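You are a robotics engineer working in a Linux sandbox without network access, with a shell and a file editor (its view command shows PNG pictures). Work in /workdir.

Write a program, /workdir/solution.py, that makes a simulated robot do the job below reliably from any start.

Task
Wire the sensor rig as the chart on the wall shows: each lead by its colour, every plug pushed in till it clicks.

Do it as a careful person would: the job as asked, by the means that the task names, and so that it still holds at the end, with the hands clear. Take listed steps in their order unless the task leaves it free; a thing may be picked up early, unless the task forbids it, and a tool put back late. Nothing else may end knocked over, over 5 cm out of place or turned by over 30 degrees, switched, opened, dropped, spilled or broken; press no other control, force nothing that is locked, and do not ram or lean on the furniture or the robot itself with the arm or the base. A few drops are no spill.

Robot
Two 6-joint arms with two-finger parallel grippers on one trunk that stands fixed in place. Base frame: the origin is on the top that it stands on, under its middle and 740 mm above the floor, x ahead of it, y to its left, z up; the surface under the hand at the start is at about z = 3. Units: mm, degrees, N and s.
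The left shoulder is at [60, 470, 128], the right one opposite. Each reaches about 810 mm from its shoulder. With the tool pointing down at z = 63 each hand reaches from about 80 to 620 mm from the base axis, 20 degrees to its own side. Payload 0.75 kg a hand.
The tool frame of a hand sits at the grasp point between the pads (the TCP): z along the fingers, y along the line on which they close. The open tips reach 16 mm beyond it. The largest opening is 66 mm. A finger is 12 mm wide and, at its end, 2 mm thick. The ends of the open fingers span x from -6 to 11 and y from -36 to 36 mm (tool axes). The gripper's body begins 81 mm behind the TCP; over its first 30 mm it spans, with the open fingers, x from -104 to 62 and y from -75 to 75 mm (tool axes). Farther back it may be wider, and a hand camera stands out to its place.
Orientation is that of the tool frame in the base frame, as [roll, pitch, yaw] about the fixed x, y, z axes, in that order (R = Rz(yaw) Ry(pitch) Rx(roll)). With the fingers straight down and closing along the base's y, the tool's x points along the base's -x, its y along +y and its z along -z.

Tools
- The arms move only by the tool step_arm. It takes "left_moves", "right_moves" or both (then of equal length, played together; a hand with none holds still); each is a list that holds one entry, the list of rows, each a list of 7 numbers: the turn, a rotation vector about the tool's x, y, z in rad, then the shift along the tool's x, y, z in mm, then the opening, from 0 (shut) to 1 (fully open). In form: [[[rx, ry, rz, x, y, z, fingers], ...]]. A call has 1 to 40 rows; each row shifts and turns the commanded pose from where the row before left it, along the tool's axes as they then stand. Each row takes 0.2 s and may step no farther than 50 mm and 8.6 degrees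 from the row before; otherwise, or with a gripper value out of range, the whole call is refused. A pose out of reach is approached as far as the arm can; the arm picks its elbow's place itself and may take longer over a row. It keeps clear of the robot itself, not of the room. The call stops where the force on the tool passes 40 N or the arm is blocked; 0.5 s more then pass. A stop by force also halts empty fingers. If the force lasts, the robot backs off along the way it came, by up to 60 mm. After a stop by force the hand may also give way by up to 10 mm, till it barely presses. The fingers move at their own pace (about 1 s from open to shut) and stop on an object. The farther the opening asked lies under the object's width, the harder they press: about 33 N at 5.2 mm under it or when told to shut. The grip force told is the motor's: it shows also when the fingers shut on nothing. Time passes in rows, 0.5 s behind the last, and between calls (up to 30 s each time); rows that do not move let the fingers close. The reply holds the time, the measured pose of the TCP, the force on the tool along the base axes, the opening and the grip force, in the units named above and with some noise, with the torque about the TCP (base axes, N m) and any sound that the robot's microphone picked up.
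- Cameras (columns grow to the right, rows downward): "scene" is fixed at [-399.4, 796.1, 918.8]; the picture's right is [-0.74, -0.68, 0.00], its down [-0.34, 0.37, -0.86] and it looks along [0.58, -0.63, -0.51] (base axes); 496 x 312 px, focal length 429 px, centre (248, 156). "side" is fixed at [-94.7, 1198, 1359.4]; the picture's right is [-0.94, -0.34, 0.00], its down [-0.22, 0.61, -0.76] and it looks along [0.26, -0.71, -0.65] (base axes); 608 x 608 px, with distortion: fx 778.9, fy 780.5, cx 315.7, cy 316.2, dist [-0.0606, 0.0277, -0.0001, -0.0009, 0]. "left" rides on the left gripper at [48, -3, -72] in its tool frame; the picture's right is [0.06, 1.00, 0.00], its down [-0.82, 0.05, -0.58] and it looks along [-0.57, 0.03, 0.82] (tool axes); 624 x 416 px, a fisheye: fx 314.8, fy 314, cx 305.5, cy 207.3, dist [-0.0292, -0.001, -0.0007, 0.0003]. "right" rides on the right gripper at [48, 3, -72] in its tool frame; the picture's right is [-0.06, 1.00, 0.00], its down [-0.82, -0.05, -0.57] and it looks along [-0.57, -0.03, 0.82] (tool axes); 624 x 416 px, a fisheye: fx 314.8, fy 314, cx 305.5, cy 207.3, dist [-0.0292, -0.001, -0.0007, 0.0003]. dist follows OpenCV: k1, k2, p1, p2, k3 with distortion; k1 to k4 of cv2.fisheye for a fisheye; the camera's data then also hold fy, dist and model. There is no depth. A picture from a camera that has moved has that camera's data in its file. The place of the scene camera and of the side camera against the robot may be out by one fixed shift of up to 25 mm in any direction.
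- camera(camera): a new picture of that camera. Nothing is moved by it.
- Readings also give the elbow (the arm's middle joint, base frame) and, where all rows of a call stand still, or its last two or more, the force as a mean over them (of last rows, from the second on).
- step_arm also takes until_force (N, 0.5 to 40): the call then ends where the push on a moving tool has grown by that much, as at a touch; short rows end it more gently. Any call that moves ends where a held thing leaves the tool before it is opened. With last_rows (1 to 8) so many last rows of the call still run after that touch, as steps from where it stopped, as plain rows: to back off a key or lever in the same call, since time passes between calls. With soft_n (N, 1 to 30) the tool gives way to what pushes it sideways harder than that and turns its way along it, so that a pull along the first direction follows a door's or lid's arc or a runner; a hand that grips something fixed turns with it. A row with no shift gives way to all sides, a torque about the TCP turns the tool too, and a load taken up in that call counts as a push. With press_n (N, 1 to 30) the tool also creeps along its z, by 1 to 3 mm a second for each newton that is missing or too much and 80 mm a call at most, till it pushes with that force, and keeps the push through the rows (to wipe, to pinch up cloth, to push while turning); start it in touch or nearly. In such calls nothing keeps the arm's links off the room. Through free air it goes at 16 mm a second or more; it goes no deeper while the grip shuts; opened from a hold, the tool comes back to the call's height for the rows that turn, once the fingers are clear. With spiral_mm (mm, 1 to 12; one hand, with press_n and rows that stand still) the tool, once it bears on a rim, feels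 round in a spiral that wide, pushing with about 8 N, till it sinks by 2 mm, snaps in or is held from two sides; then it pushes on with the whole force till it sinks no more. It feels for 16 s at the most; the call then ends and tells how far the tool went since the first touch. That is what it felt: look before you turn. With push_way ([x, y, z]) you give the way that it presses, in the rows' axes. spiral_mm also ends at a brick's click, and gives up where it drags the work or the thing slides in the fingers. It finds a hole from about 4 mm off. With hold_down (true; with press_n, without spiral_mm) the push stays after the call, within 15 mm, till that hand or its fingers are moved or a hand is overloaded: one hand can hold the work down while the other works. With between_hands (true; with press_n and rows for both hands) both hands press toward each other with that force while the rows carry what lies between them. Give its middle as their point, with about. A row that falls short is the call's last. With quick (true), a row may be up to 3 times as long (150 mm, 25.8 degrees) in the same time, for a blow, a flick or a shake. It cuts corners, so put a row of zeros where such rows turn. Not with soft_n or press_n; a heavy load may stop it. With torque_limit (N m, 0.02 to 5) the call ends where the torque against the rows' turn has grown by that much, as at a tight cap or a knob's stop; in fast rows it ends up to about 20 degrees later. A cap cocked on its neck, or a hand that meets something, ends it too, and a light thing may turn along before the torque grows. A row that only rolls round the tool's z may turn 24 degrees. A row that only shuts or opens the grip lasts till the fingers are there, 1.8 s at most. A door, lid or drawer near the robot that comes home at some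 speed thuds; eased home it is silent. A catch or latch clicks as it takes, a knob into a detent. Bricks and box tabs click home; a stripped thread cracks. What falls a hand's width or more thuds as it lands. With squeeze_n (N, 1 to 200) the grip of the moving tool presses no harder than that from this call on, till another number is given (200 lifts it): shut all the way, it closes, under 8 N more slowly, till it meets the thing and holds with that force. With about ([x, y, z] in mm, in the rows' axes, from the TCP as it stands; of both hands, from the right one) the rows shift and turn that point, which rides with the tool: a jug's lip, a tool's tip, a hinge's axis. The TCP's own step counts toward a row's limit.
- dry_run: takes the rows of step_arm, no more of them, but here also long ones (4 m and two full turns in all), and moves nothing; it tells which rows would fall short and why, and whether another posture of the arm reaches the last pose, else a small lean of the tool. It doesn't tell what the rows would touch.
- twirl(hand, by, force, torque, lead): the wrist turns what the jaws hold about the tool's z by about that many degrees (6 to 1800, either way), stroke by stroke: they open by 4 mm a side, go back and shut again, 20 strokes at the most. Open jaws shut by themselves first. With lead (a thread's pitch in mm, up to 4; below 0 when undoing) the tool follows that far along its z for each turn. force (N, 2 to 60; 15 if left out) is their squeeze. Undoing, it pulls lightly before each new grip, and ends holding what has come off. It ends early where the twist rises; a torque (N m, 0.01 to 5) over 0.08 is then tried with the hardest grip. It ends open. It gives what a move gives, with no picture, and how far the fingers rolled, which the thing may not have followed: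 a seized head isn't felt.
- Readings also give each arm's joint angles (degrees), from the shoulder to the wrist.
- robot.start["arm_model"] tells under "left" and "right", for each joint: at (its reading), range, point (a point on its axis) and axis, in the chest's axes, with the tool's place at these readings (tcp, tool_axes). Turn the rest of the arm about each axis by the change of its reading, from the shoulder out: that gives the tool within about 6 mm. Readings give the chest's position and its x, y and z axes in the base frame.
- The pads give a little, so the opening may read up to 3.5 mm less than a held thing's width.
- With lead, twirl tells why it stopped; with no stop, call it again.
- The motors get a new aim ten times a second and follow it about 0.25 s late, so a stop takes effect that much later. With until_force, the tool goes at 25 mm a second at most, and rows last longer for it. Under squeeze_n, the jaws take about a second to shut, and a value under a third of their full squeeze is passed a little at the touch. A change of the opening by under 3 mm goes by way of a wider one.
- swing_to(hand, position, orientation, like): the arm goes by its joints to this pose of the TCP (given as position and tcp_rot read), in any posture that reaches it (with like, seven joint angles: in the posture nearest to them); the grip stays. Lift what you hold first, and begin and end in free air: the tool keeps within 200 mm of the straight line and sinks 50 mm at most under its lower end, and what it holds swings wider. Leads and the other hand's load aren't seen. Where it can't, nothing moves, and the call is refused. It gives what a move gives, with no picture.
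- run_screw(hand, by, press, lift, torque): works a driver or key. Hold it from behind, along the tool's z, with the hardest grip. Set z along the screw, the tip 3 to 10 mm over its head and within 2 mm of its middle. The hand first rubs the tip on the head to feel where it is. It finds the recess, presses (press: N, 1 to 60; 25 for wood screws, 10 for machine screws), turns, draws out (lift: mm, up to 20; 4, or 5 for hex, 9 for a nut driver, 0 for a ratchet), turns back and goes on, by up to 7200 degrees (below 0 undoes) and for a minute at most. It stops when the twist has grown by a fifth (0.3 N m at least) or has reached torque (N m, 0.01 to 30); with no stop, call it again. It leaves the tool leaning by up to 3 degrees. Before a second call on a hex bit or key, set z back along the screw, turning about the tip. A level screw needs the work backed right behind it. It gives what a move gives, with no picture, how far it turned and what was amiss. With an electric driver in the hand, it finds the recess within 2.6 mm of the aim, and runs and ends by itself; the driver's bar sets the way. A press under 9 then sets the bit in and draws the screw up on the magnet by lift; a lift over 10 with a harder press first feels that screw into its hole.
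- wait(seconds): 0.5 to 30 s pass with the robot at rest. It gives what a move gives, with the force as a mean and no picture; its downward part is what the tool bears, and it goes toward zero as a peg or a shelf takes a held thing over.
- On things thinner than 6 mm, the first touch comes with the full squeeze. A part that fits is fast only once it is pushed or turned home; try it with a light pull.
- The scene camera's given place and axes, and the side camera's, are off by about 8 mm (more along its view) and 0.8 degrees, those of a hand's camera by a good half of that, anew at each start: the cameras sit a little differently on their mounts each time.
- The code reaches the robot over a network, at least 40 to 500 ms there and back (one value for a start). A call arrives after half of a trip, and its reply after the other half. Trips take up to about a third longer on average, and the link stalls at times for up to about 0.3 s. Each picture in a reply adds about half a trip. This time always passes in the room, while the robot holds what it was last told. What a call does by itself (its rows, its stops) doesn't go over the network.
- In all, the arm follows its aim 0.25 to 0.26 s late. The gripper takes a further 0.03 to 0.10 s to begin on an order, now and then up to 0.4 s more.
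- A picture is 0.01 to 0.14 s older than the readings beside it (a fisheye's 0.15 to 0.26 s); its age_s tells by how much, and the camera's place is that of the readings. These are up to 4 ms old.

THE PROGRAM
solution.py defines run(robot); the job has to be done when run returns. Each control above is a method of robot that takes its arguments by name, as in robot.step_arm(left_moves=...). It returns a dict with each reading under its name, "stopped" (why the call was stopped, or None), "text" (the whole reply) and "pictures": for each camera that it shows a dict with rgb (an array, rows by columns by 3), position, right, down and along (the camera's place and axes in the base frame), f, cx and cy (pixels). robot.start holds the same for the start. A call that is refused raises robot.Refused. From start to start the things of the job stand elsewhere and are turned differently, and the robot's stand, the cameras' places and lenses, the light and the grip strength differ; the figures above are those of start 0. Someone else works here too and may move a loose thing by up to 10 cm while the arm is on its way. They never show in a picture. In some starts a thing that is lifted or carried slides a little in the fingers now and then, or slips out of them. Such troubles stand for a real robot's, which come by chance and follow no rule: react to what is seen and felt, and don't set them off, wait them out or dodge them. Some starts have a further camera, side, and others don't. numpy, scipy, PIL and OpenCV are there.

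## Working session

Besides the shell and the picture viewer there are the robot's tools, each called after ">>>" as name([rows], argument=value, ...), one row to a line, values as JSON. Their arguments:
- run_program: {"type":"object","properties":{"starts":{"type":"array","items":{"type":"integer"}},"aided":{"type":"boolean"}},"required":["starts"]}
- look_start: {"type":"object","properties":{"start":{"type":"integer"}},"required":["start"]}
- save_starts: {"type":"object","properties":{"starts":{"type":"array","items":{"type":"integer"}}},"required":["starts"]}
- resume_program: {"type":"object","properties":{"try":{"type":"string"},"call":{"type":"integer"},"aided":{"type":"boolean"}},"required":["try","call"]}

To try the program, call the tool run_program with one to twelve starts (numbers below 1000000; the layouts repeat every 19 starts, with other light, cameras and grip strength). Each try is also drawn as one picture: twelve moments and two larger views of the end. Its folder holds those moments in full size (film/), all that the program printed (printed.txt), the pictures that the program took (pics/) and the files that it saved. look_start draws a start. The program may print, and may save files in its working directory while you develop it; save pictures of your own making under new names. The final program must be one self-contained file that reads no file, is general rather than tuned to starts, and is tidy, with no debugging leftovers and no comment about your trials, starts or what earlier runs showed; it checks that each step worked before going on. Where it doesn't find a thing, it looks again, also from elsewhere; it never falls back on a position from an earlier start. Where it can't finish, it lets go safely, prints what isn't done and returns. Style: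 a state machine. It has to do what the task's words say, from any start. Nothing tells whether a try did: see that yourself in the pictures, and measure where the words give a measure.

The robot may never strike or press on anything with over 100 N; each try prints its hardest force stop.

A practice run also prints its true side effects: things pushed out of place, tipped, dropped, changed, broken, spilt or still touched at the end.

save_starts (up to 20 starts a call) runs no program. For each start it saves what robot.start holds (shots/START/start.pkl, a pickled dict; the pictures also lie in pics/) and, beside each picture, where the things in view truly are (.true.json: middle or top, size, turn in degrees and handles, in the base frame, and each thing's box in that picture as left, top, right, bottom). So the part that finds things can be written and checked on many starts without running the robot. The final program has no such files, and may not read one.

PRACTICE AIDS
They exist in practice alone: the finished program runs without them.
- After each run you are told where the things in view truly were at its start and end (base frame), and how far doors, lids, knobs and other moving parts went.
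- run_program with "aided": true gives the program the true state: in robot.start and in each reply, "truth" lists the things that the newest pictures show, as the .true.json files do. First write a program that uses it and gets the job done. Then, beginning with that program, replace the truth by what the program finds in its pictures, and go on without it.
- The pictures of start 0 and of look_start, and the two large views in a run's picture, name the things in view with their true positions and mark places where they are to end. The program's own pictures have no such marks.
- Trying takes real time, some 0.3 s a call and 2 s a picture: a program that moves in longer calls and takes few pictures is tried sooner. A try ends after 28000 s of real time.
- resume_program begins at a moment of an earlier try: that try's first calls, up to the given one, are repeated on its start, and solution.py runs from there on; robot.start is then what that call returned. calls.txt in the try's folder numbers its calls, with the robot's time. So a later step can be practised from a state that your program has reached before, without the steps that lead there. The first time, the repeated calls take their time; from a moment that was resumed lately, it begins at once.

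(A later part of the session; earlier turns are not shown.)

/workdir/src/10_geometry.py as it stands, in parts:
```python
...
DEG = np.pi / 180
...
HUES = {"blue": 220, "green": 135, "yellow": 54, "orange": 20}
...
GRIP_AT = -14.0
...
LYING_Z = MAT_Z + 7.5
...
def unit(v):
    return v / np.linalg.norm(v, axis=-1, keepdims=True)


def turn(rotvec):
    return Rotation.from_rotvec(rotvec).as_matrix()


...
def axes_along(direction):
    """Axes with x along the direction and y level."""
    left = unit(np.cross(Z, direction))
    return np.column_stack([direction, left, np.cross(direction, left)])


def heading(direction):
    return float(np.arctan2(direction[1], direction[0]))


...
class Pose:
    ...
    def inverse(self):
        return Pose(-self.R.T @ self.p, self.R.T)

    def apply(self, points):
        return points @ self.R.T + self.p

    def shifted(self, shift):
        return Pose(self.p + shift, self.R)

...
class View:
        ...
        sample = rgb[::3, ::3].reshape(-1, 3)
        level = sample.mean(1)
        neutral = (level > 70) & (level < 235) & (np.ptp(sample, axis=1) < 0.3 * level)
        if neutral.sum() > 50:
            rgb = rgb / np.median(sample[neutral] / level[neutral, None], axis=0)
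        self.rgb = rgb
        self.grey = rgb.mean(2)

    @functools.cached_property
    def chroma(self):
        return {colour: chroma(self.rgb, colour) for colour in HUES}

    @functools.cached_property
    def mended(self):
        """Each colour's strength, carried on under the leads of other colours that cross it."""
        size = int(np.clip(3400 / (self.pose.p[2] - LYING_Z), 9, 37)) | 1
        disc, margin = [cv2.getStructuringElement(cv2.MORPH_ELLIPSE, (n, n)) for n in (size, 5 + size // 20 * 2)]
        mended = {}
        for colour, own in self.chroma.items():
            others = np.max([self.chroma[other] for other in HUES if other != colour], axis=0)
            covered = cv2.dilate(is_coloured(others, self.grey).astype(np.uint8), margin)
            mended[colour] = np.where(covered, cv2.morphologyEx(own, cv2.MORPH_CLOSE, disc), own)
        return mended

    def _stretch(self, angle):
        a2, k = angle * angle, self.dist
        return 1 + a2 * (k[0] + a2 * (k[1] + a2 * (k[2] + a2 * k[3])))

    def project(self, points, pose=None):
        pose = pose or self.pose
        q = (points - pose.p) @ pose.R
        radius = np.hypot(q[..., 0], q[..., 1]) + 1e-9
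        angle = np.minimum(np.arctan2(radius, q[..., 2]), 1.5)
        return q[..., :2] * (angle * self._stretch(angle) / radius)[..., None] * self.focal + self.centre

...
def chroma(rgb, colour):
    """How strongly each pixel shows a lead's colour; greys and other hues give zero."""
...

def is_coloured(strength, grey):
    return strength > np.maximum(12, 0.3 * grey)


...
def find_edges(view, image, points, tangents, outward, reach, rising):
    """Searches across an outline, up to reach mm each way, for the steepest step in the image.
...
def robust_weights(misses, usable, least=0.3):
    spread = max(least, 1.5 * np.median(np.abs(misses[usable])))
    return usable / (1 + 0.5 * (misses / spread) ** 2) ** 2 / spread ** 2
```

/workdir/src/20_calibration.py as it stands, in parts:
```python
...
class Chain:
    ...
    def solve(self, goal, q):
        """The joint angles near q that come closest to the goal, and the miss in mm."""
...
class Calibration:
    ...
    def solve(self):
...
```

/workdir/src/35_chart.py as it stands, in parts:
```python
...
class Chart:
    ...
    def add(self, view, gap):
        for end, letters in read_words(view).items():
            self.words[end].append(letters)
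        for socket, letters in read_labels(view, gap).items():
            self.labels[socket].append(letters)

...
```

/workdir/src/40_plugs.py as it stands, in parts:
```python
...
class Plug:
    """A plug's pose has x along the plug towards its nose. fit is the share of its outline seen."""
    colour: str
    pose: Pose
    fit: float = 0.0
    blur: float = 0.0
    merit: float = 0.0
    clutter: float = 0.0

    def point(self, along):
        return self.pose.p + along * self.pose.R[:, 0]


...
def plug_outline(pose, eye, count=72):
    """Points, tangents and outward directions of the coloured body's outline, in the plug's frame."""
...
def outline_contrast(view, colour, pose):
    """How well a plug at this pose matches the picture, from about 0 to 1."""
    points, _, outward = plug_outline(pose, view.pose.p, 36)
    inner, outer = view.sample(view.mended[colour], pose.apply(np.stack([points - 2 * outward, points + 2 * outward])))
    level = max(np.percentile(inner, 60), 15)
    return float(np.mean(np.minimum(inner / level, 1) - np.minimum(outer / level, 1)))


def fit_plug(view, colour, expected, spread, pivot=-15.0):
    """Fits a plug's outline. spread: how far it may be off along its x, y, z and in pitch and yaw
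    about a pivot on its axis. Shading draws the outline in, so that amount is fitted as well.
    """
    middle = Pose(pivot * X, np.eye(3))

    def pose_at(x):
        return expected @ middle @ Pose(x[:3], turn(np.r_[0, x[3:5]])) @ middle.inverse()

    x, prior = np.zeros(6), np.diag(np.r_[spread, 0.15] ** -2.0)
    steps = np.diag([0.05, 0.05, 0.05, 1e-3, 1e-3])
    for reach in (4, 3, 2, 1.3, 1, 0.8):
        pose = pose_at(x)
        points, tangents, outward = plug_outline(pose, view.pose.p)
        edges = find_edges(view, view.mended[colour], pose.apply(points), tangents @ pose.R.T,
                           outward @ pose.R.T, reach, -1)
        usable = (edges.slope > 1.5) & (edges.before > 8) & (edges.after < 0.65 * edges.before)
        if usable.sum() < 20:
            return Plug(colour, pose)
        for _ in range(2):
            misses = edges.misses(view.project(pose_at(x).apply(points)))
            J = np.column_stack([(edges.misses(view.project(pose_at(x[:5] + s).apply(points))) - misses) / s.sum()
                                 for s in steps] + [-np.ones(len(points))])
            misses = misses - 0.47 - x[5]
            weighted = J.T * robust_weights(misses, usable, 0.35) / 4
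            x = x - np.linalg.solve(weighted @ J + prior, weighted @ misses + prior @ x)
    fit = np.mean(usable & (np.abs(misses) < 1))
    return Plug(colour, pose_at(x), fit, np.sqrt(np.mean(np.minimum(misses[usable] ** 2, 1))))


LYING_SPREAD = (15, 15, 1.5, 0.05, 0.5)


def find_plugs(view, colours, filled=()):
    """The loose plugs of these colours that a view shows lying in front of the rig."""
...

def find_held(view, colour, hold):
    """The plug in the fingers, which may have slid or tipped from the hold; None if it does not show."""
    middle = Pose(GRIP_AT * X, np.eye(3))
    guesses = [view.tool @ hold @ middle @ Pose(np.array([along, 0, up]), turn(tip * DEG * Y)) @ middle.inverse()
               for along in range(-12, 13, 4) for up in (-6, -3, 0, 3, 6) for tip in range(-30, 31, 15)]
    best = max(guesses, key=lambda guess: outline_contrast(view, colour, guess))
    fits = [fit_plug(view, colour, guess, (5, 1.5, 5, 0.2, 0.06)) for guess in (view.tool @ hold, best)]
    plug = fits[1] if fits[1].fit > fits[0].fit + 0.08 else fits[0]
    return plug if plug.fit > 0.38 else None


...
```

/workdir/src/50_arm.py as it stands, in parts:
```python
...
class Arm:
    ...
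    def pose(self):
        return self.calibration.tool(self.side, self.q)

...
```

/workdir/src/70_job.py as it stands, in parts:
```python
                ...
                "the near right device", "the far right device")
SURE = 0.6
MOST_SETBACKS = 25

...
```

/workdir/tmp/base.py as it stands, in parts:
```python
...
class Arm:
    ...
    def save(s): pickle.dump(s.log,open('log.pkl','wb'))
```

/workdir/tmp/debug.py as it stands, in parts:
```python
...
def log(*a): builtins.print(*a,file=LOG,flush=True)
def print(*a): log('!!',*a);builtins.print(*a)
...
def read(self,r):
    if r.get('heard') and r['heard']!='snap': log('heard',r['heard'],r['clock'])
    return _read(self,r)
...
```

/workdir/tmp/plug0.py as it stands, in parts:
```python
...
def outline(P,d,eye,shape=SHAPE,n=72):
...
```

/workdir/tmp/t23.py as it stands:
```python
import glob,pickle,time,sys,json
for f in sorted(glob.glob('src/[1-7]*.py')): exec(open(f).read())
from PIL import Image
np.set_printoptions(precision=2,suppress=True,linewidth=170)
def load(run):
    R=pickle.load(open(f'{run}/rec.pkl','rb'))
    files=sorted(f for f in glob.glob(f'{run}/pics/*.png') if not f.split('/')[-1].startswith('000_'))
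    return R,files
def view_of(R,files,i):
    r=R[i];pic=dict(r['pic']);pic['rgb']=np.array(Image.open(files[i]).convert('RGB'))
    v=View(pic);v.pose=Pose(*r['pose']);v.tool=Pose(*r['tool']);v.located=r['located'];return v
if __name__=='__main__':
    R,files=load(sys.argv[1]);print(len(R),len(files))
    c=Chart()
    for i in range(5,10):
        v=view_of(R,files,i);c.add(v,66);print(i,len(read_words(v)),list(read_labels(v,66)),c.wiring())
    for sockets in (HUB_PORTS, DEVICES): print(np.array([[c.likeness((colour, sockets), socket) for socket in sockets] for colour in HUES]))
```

View /workdir/tmp/a1.png

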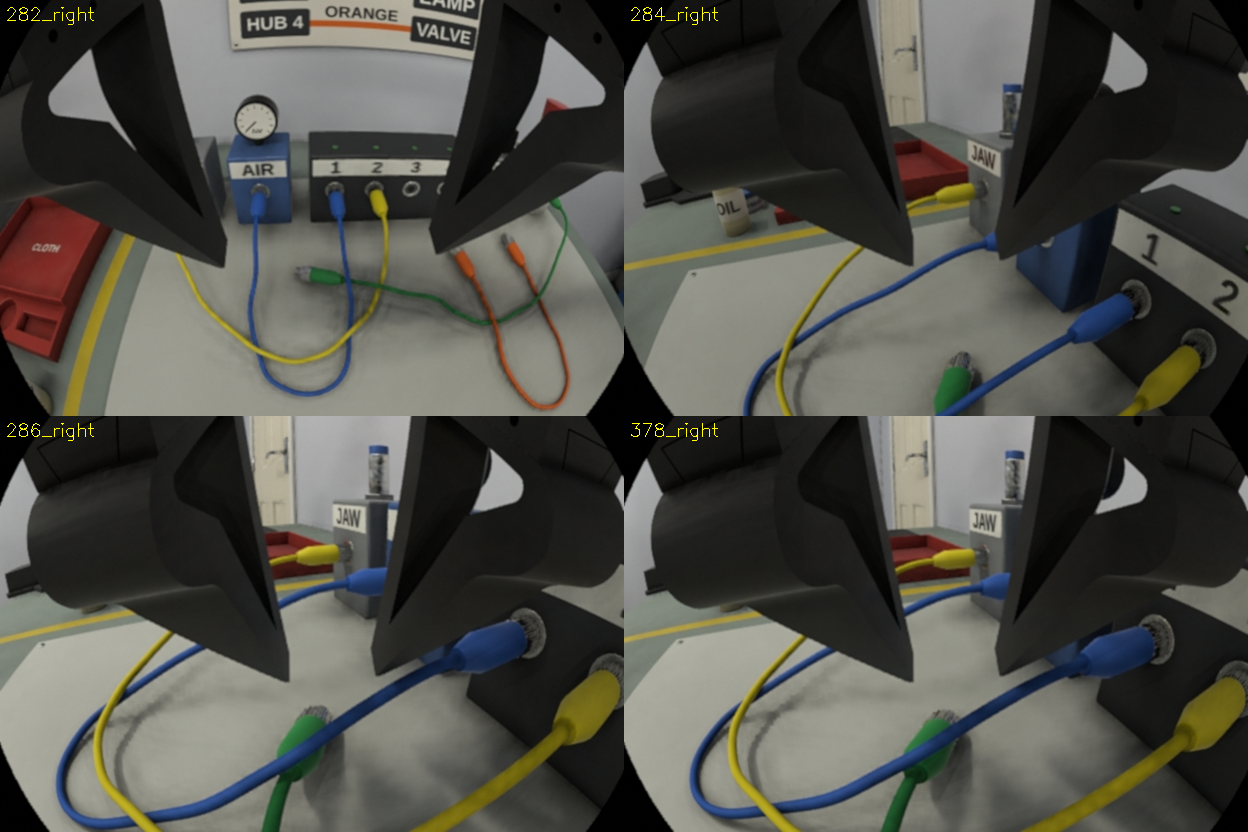

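View /workdir/tmp/a.png

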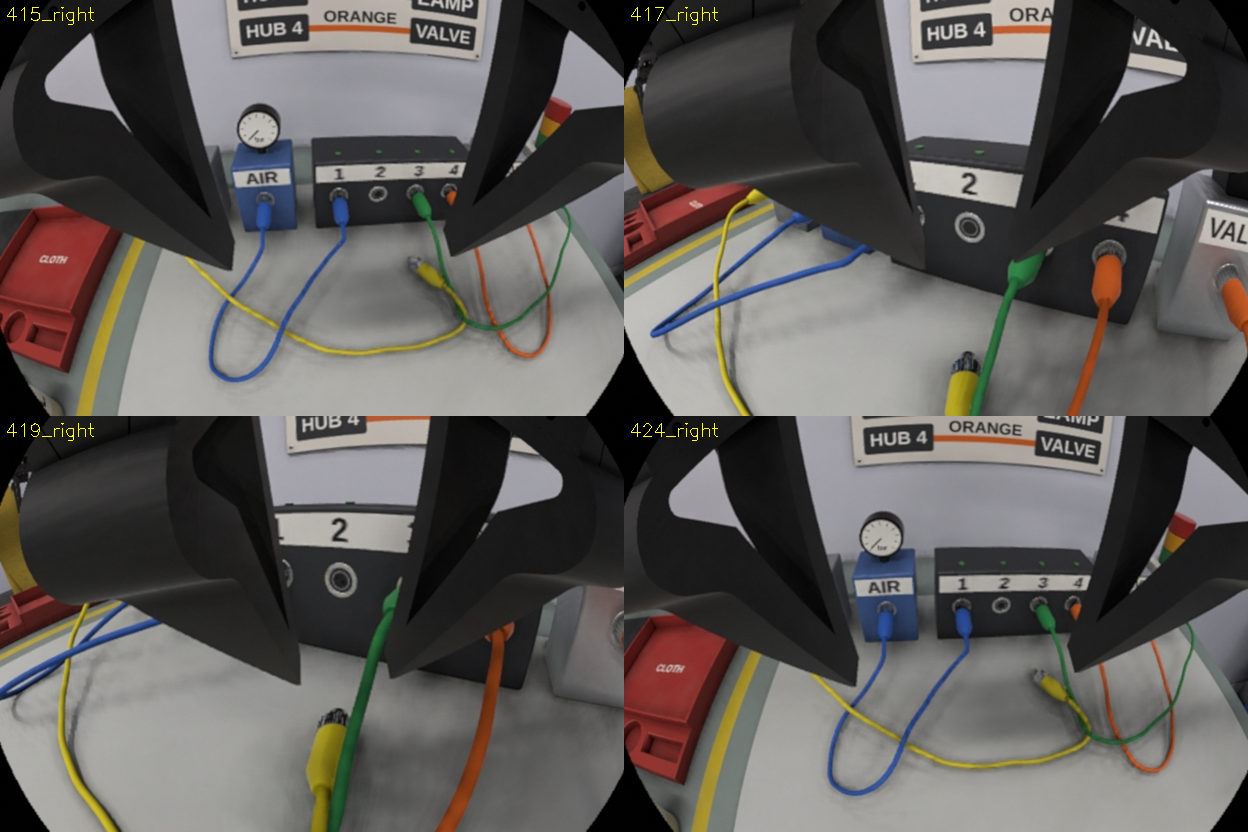

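```bash
cd /workdir && cat > tmp/t31.py <<'E'
exec(open('tmp/t23.py').read().split("if __name__")[0])
for run,col,idx in (('017_start25','green',(38,51,54,57)),('017_start30','yellow',(57,60,63))):
    R,files=load('runs/'+run)
    for n in idx:
        v0,v1,v2=[view_of(R,files,n-1+k) for k in range(3)]
        ps=find_plugs(v0,[col],R[n-1]['filled'])
        for p in ps: print(run,n,'ov',p.pose.p,heading(p.pose.R[:,0])/DEG,round(p.fit,2),round(p.blur,2),round(p.merit,2))
        p=ps[0]
        for q in find_plugs(v1,[col],R[n-1]['filled']): print('   high',q.pose.p,heading(q.pose.R[:,0])/DEG,round(q.fit,2),round(q.blur,2),round(q.merit,2))
        q=fit_plug(v2,col,p.pose,(10,10,3,0.08,0.4));print('   hover',q.pose.p,heading(q.pose.R[:,0])/DEG,q.pose.R[2,0]/DEG,round(q.fit,2),round(q.blur,2),v2.located,v1.located)
        for q in find_plugs(v2,[col],R[n-1]['filled']): print('   hover find',q.pose.p,heading(q.pose.R[:,0])/DEG,round(q.fit,2),round(q.blur,2),round(q.merit,2))
E
python3 tmp/t31.py
```

```text
017_start25 38 ov [-82.49  97.1   10.38] 72.73528480732163 0.94 0.39 0.69
   hover [-82.49  97.1   10.38] 72.73528480732163 -1.3859066878866357 0.0 0.0 True True
017_start25 51 ov [-83.7   95.37  10.48] 75.05102961841108 0.94 0.34 0.77
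   hover [-83.7   95.37  10.48] 75.05102961841108 -0.7462146956306227 0.0 0.0 True True
017_start25 54 ov [-83.93  95.64  10.51] 75.25468230912462 0.9 0.35 0.73
   hover [-83.93  95.64  10.51] 75.25468230912462 -0.9382423486314242 0.0 0.0 True True
017_start25 57 ov [-83.76  95.43  10.49] 74.9605755523469 0.93 0.37 0.74
   hover [-83.76  95.43  10.49] 74.9605755523469 -0.6737544540648915 0.0 0.0 True True
017_start30 57 ov [-77.68 -15.05  10.49] 32.716896303832286 0.94 0.33 0.9
   hover [-77.68 -15.05  10.49] 32.716896303832286 -0.5992164484416796 0.0 0.0 True True
   hover find [-65.12 313.64   9.39] -115.2009337045143 0.71 0.44 0.2
017_start30 60 ov [-77.56 -14.94  10.53] 32.977352178585136 0.93 0.32 0.93
   high [  2.19 355.56  10.43] 11.369494290134954 0.69 0.4 0.52
   hover [-77.56 -14.94  10.53] 32.977352178585136 -0.5236088559582058 0.0 0.0 True True
   hover find [-75.97 -12.     8.99] 21.203028171675157 0.49 0.53 0.26
017_start30 63 ov [-77.59 -15.18  10.48] 32.86061656223296 0.93 0.32 0.93
   high [  6.59 357.45  10.42] 14.957684267146563 0.51 0.58 0.32
   hover [-77.59 -15.18  10.48] 32.86061656223296 -0.5378119590809778 0.0 0.0 True True
   hover find [-75.63 -11.65   8.62] 21.300204487986665 0.51 0.55 0.21
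```

```bash
cd /workdir && cat > tmp/t32.py <<'E'
exec(open('tmp/t23.py').read().split("if __name__")[0])
rows=[]
for run,col,n in (('017_start25','green',38),('017_start30','yellow',57)):
    R,files=load('runs/'+run)
    v0,v1,v2=[view_of(R,files,n-1+k) for k in range(3)]
    p=find_plugs(v0,[col],R[n-1]['filled'])[0]
    pts,t,o=plug_outline(p.pose,v2.pose.p)
    px=v2.project(p.pose.apply(pts));c=px.mean(0).astype(int)
    tiles=[]
    for im in (v2.rgb,np.dstack([v2.chroma[col]*2]*3),np.dstack([v2.mended[col]*2]*3)):
        x0,y0=c[0]-60,min(c[1]-60,416-120)
        t=cv2.resize(np.clip(im[y0:y0+120,x0:x0+120],0,255).astype(np.uint8),None,fx=3.5,fy=3.5,interpolation=cv2.INTER_CUBIC)
        for q in px: cv2.circle(t,tuple(((q-[x0,y0]+.5)*3.5).astype(int).tolist()),1,(255,0,255),-1)
        tiles.append(t)
    rows.append(np.hstack(tiles))
Image.fromarray(np.vstack(rows)).save('tmp/a.png')
E
python3 tmp/t32.py
```

```text
(no output)
```

View /workdir/tmp/a.png

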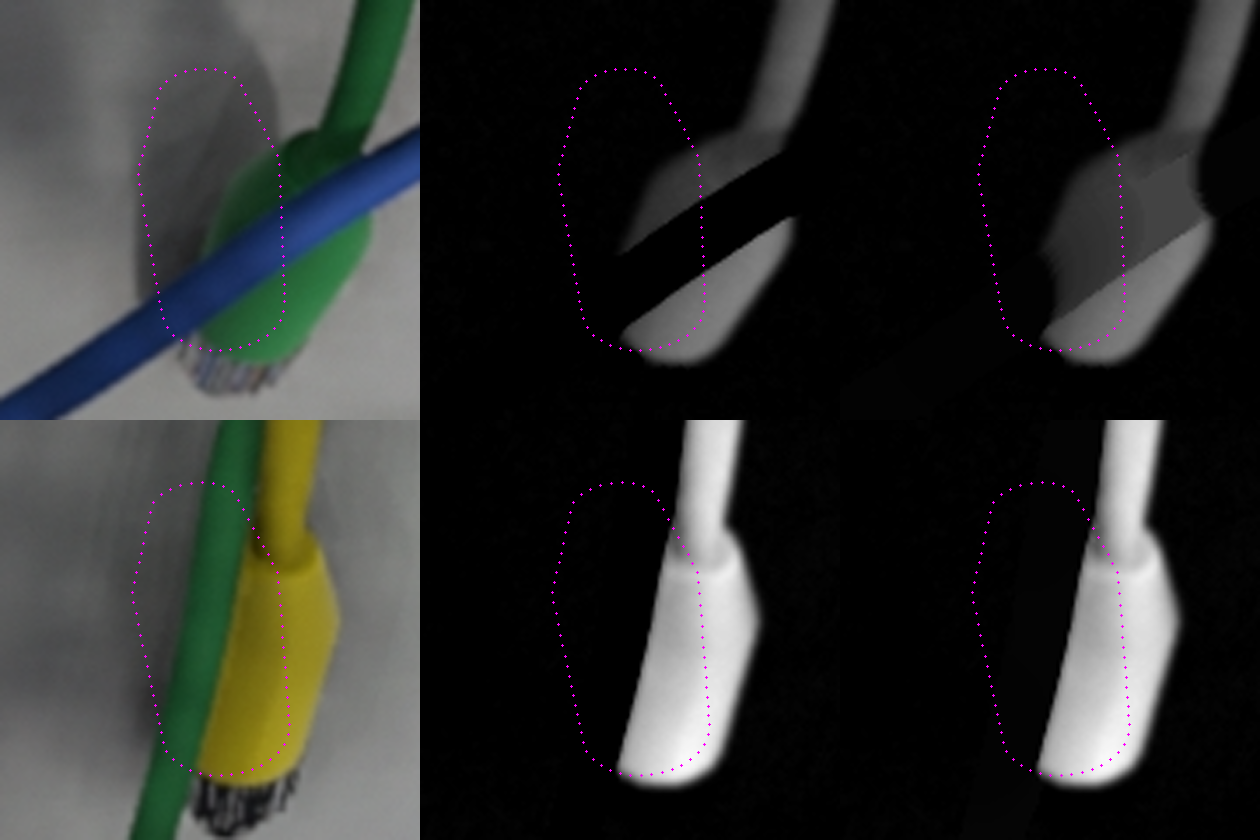

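```bash
cd /workdir && cp -r src tmp/src_v17 && python3 - <<'E'
import re
p='src/10_geometry.py';s=open(p).read()
old=s[s.index("    @functools.cached_property\n    def mended"):s.index("    def _stretch")]
new='''    @functools.cached_property
    def lead_width(self):
        """Room enough, in pixels, for the width of a lead near the mat."""
        return int(np.clip(3400 / (self.pose.p[2] - LYING_Z), 9, 37)) | 1

    @functools.cached_property
    def covered(self):
        """For each colour, where leads of the other colours may hide it."""
        shown = {colour: is_coloured(self.chroma[colour], self.grey) for colour in HUES}
        return {colour: cv2.dilate(np.any([shown[other] for other in HUES if other != colour], axis=0).astype(np.uint8),
                                   disc(5 + self.lead_width // 20 * 2)) for colour in HUES}

    @functools.cached_property
    def mended(self):
        """Each colour's strength, carried on under the leads that cross it."""
        return {colour: np.where(self.covered[colour], cv2.morphologyEx(own, cv2.MORPH_CLOSE, disc(self.lead_width)), own)
                for colour, own in self.chroma.items()}

'''
s=s.replace(old,new)
s=s.replace('''def is_coloured(''','''def disc(size):
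    return cv2.getStructuringElement(cv2.MORPH_ELLIPSE, (size, size))


def is_coloured(''')
open(p,'w').write(s)

p='src/40_plugs.py';s=open(p).read()
old=s[s.index("def fit_plug("):s.index("LYING_SPREAD =")]
new='''def plug_edges(view, colour, pose, reach):
    """The outline's points and the edges found near them; which of those are good, and which may be hidden."""
    points, tangents, outward = plug_outline(pose, view.pose.p)
    edges = find_edges(view, view.mended[colour], pose.apply(points), tangents @ pose.R.T, outward @ pose.R.T, reach, -1)
    pixels = np.stack([edges.pixels, view.project(pose.apply(points))]).astype(np.float32)
    hidden = cv2.remap(view.covered[colour], pixels[..., 0], pixels[..., 1], cv2.INTER_NEAREST).any(0)
    return points, edges, (edges.slope > 1.5) & (edges.before > 8) & (edges.after < 0.65 * edges.before) & ~hidden, hidden


def fit_plug(views, colour, expected, spread, pivot=-15.0):
    """Fits a plug's outline. spread: how far it may be off along its x, y, z and in pitch and yaw
    about a pivot on its axis. Shading draws the outline in, so that amount is fitted as well,
    and so is a small shift of each view after the first.
    """
    middle = Pose(pivot * X, np.eye(3))

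    def pose_at(x, n=0):
        pose = expected @ middle @ Pose(x[:3], turn(np.r_[0, x[3:5]])) @ middle.inverse()
        return pose.shifted(x[3 + 3 * n:6 + 3 * n]) if n else pose

    def misses_at(x, n):
        points, edges = found[n][:2]
        return edges.misses(views[n].project(pose_at(x, n).apply(points))) - 0.47 - x[5]

    prior = np.diag(np.r_[spread, 0.15, np.ones(3 * len(views) - 3)] ** -2.0)
    x, steps = np.zeros(len(prior)), 1e-3 * np.eye(len(prior))
    for reach in (4, 3, 2, 1.3, 1, 0.8):
        found = [plug_edges(view, colour, pose_at(x, n), reach) for n, view in enumerate(views)]
        if min(usable.sum() for _, _, usable, _ in found) < 18:
            return Plug(colour, pose_at(x))
        for _ in range(2):
            normal, pull, fits, blurs = prior, prior @ x, [], []
            for n, (_, _, usable, hidden) in enumerate(found):
                misses = misses_at(x, n)
                J = np.column_stack([(misses_at(x + step, n) - misses) / step.sum() for step in steps])
                weighted = J.T * robust_weights(misses, usable, 0.35) / 4
                normal, pull = normal + weighted @ J, pull + weighted @ misses
                fits.append(np.sum(usable & (np.abs(misses) < 1)) / np.sum(1 - 0.7 * hidden))
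                blurs.append(np.sqrt(np.mean(np.minimum(misses[usable] ** 2, 1))))
            x = x - np.linalg.solve(normal, pull)
    return Plug(colour, pose_at(x), min(fits), max(blurs), views=tuple(views))


'''
s=s.replace(old,new)
s=s.replace("    clutter: float = 0.0\n","    clutter: float = 0.0\n    views: tuple = ()\n")
s=s.replace("fit_plug(view, ","fit_plug([view], ")
s=s.replace('''def find_held(''','''def follow_plug(view, plug, filled):
    """A plug seen before, measured anew with a further view; None if it no longer lies thereabouts.

    Views from two sides also tell its height and slope: its lead may hold it up.
    """
    views = (view, *plug.views)
    ends, eye = np.array([plug.point(0), plug.point(-30)]), views[-1].pose.p
    guesses = [plug.pose]
    for heights in itertools.product(LYING_Z + np.arange(0, 31, 3), repeat=2):
        front, rear = eye + (ends - eye) * ((heights - eye[2]) / (ends[:, 2] - eye[2]))[:, None]
        axes = axes_along(unit(front - rear))
        if abs(np.linalg.norm(front - rear) - 30) < 6:
            guesses.append(Pose(0.5 * (front + rear) + 15 * axes[:, 0], axes))
    best = max(guesses, key=lambda guess: sum(outline_contrast(seen, plug.colour, guess) for seen in views))
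    found = fit_plug(views, plug.colour, best, (6, 6, 4, 0.15, 0.2))
    if found.fit < 0.55 or found.blur > 0.55:
        found = next((other for other in find_plugs(view, [plug.colour], filled) if other.merit > SURE
                      and np.linalg.norm(other.point(GRIP_AT) - plug.point(GRIP_AT)) < 25), None)
    if found:
        found.pose = Pose(found.pose.p, axes_along(found.pose.R[:, 0]))
    return found


def find_held(''')
s=s.replace("LYING_SPREAD = (15, 15, 1.5, 0.05, 0.5)\n","LYING_SPREAD = (15, 15, 1.5, 0.05, 0.5)\nSURE = 0.6\n")
open(p,'w').write(s)
p='src/70_job.py';s=open(p).read()
s=s.replace("SURE = 0.6\n","")
open(p,'w').write(s)
E
cat > tmp/t33.py <<'E'
exec(open('tmp/t23.py').read().split("if __name__")[0])
import re
for run in sorted(glob.glob('runs/'+sys.argv[1]+'*')):
    R,files=load(run);L=open(run+'/log.txt').read().split('\n');seen=set()
    for i,l in enumerate(L):
        m=re.match(r'\d+s pic(\d+) survey (\w+) \[(.*?)\]',l)
        if not m: continue
        n,col,pos=int(m[1]),m[2],np.array(m[3].split(),float)
        key=(col,*(pos//12))
        if key in seen: continue
        seen.add(key)
        m2=re.match(r'\d+s pic(\d+) approach \[(.*?)\] tilt (\S+)',L[i+1])
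        if not m2 or int(m2[1])!=n+2: continue
        old=np.array(m2[2].split(),float)
        cands=[]
        for k in (n-1,n-2,n-3):
            cands=[p for p in find_plugs(view_of(R,files,k),[col],R[k]['filled']) if np.linalg.norm(p.pose.p-pos)<6]
            if cands: break
        if not cands: print(run,n,'LOST');continue
        p=cands[0];t=time.time()
        q=follow_plug(view_of(R,files,n+1),p,R[n]['filled'])
        print(run[5:],n,col[0],f'{p.fit:.2f} {p.merit:.2f}',q and f'{(q.pose.p-old).round(1)} z{q.pose.p[2]:.1f} t{q.pose.R[2,0]/DEG:.0f} dh{(heading(q.pose.R[:,0])-heading(p.pose.R[:,0]))/DEG:.0f} f{q.fit:.2f} b{q.blur:.2f} n{len(q.views)} {time.time()-t:.1f}s')
E
python3 tmp/t33.py 017
```

```text
017_start23 7 b 0.97 1.06 [-0.1  0.   0.2] z11.4 t-2 dh-0 f0.96 b0.22 n2 0.2s
017_start23 12 b 0.96 1.00 [-0.2 -0.1  0.3] z11.3 t-1 dh-0 f0.94 b0.23 n2 0.2s
017_start23 17 y 0.97 1.05 [-0.9  0.   0.7] z11.9 t-4 dh-0 f0.94 b0.21 n2 0.2s
017_start23 22 y 0.97 0.99 [ 0.   0.1 -0.1] z10.2 t-2 dh-0 f0.94 b0.18 n2 0.2s
017_start23 27 g 0.96 1.06 [-0.2  0.1  0.1] z10.6 t-2 dh0 f0.94 b0.29 n2 0.2s
017_start23 32 o 0.96 0.87 [-0.3  0.1  0.4] z11.3 t-2 dh-0 f0.96 b0.22 n2 0.2s
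017_start23 37 o 0.96 0.83 [ 0.2 -0.2 -0.1] z10.6 t-1 dh1 f0.94 b0.22 n2 0.2s
017_start23 42 g 0.96 1.00 [-0.1  0.1  0. ] z10.5 t-3 dh-0 f0.94 b0.28 n2 0.2s
017_start25 7 b 0.96 1.10 [ 0. -0. -0.] z11.4 t-2 dh-0 f0.96 b0.21 n2 0.2s
017_start25 12 b 0.97 0.98 [-0.1  0.   0.3] z11.1 t-1 dh-0 f0.94 b0.24 n2 0.2s
017_start25 17 y 0.96 1.17 [-0.3  0.   0.3] z11.9 t-2 dh-0 f0.94 b0.17 n2 0.2s
017_start25 24 y 0.94 1.01 [-0.2  0.5  0.4] z12.0 t-3 dh-1 f0.94 b0.21 n2 0.2s
017_start25 33 g 0.89 0.85 [-0.2  0.1  0.3] z10.9 t-2 dh0 f0.89 b0.21 n2 0.2s
017_start25 38 g 0.94 0.75 [-4.5 -2.9  4.5] z14.9 t-19 dh-15 f0.80 b0.38 n2 0.2s
017_start25 41 o 0.97 1.01 [-0.1 -0.   0.1] z11.3 t-1 dh0 f0.94 b0.22 n2 0.2s
017_start25 46 o 0.97 1.04 [-0.1  0.   0.2] z11.1 t-1 dh-1 f0.94 b0.17 n2 0.2s
017_start25 51 g 0.90 0.70 [-4.6 -2.9  5.1] z15.6 t-20 dh-15 f0.84 b0.26 n2 0.2s
017_start25 84 g 0.81 0.75 [-2.2  2.2  3.9] z15.2 t-20 dh-16 f0.82 b0.30 n2 0.2s
017_start26 8 g 0.96 0.97 [-0.4 -0.2  0.4] z11.3 t-1 dh0 f0.94 b0.18 n2 0.2s
017_start26 14 o 0.96 1.14 [ 0.1 -0.2 -0.2] z11.2 t-1 dh-0 f0.96 b0.14 n2 0.2s
017_start26 19 g 0.97 1.20 [-0.1 -0.1  0. ] z11.0 t-1 dh0 f0.96 b0.17 n2 0.2s
017_start26 25 b 0.99 1.03 [-0.   0.   0.1] z11.8 t-1 dh-1 f0.96 b0.21 n2 0.2s
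017_start26 31 b 0.96 0.90 [-0.2 -0.   0.2] z11.1 t-1 dh0 f0.94 b0.18 n2 0.2s
017_start26 36 y 0.93 1.05 [-0.5  0.   0.3] z12.2 t-3 dh-0 f0.90 b0.11 n2 0.2s
017_start26 42 y 0.97 1.20 [ 0.  -0.1  0. ] z11.3 t-1 dh-1 f0.94 b0.17 n2 0.2s
017_start26 48 o 0.93 0.90 [0.3 1.4 0.8] z13.4 t-12 dh8 f0.94 b0.25 n2 0.2s
017_start27 9 g 0.97 0.91 [-0.5 -0.1  0.6] z10.9 t-2 dh-0 f0.96 b0.22 n2 0.1s
017_start27 15 g 0.96 0.95 [-0.8 -0.4  0.9] z11.3 t-3 dh-0 f0.94 b0.21 n2 0.2s
017_start27 20 b 0.96 0.98 [-0.1  0.   0.2] z11.8 t-2 dh-0 f0.96 b0.20 n2 0.2s
017_start27 25 b 0.97 0.90 [-0.2 -0.1  0.3] z11.3 t-2 dh-0 f0.94 b0.24 n2 0.2s
017_start27 30 y 0.97 1.15 [-0.4 -0.1  0.5] z12.0 t-2 dh-0 f0.94 b0.17 n2 0.2s
017_start27 35 y 0.97 1.14 [-0.9  0.4  0.8] z11.8 t-4 dh-0 f0.94 b0.18 n2 0.2s
017_start27 40 o 0.95 1.12 [ 0.1 -0.  -0. ] z11.9 t-2 dh-0 f0.93 b0.18 n2 0.2s
017_start27 45 o 0.99 1.04 [ 0.  -0.   0.1] z11.6 t-1 dh-0 f0.94 b0.18 n2 0.2s
017_start29 8 g 0.97 1.06 [-0.1  0.1  0.1] z10.9 t-1 dh-0 f0.96 b0.20 n2 0.2s
017_start29 13 b 0.96 1.11 [-0.1  0.   0.1] z11.9 t-1 dh-0 f0.94 b0.17 n2 0.2s
017_start29 18 b 0.94 0.96 [-0.1 -0.   0.1] z10.9 t-1 dh-0 f0.94 b0.19 n2 0.2s
017_start29 23 y 0.96 1.14 [-0.3 -0.1  0.3] z12.0 t-2 dh-0 f0.94 b0.14 n2 0.2s
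017_start29 28 y 0.97 1.18 [-0.1  0.1  0.1] z11.2 t-2 dh-0 f0.94 b0.13 n2 0.2s
017_start29 33 g 0.97 1.12 [-0.1 -0.1  0.3] z10.6 t-1 dh0 f0.96 b0.19 n2 0.2s
017_start29 38 o 0.97 0.93 [ 0.1 -0.   0.1] z11.7 t-1 dh0 f0.94 b0.16 n2 0.2s
017_start29 43 o 0.74 0.61 [ 0.4 -0.3 -0.4] z11.1 t-1 dh-0 f0.76 b0.18 n2 0.1s
017_start30 10 o 0.96 0.99 [-0.1  0.1 -0. ] z11.3 t-2 dh-0 f0.94 b0.18 n2 0.2s
017_start30 16 b 0.97 0.96 [-0.1 -0.   0.2] z11.8 t-1 dh0 f0.96 b0.17 n2 0.2s
017_start30 22 b 0.97 0.91 [-0.2  0.   0.2] z11.4 t-2 dh0 f0.94 b0.16 n2 0.2s
017_start30 30 o 0.54 0.81 [-0.1  0.1  0.1] z11.1 t-2 dh2 f0.56 b0.30 n2 0.2s
017_start30 36 g 0.99 1.08 [-0.5  0.   0.5] z11.3 t-1 dh-0 f0.92 b0.17 n2 0.2s
017_start30 46 g 0.97 0.99 [-0.5 -0.   0.4] z10.9 t-2 dh0 f0.92 b0.22 n2 0.2s
017_start30 52 y 0.97 1.14 [ 0.  0. -0.] z12.2 t-1 dh-0 f0.96 b0.16 n2 0.2s
017_start30 57 y 0.90 0.85 [-3.2  0.2  3. ] z13.5 t-13 dh-10 f0.74 b0.16 n2 0.2s
```

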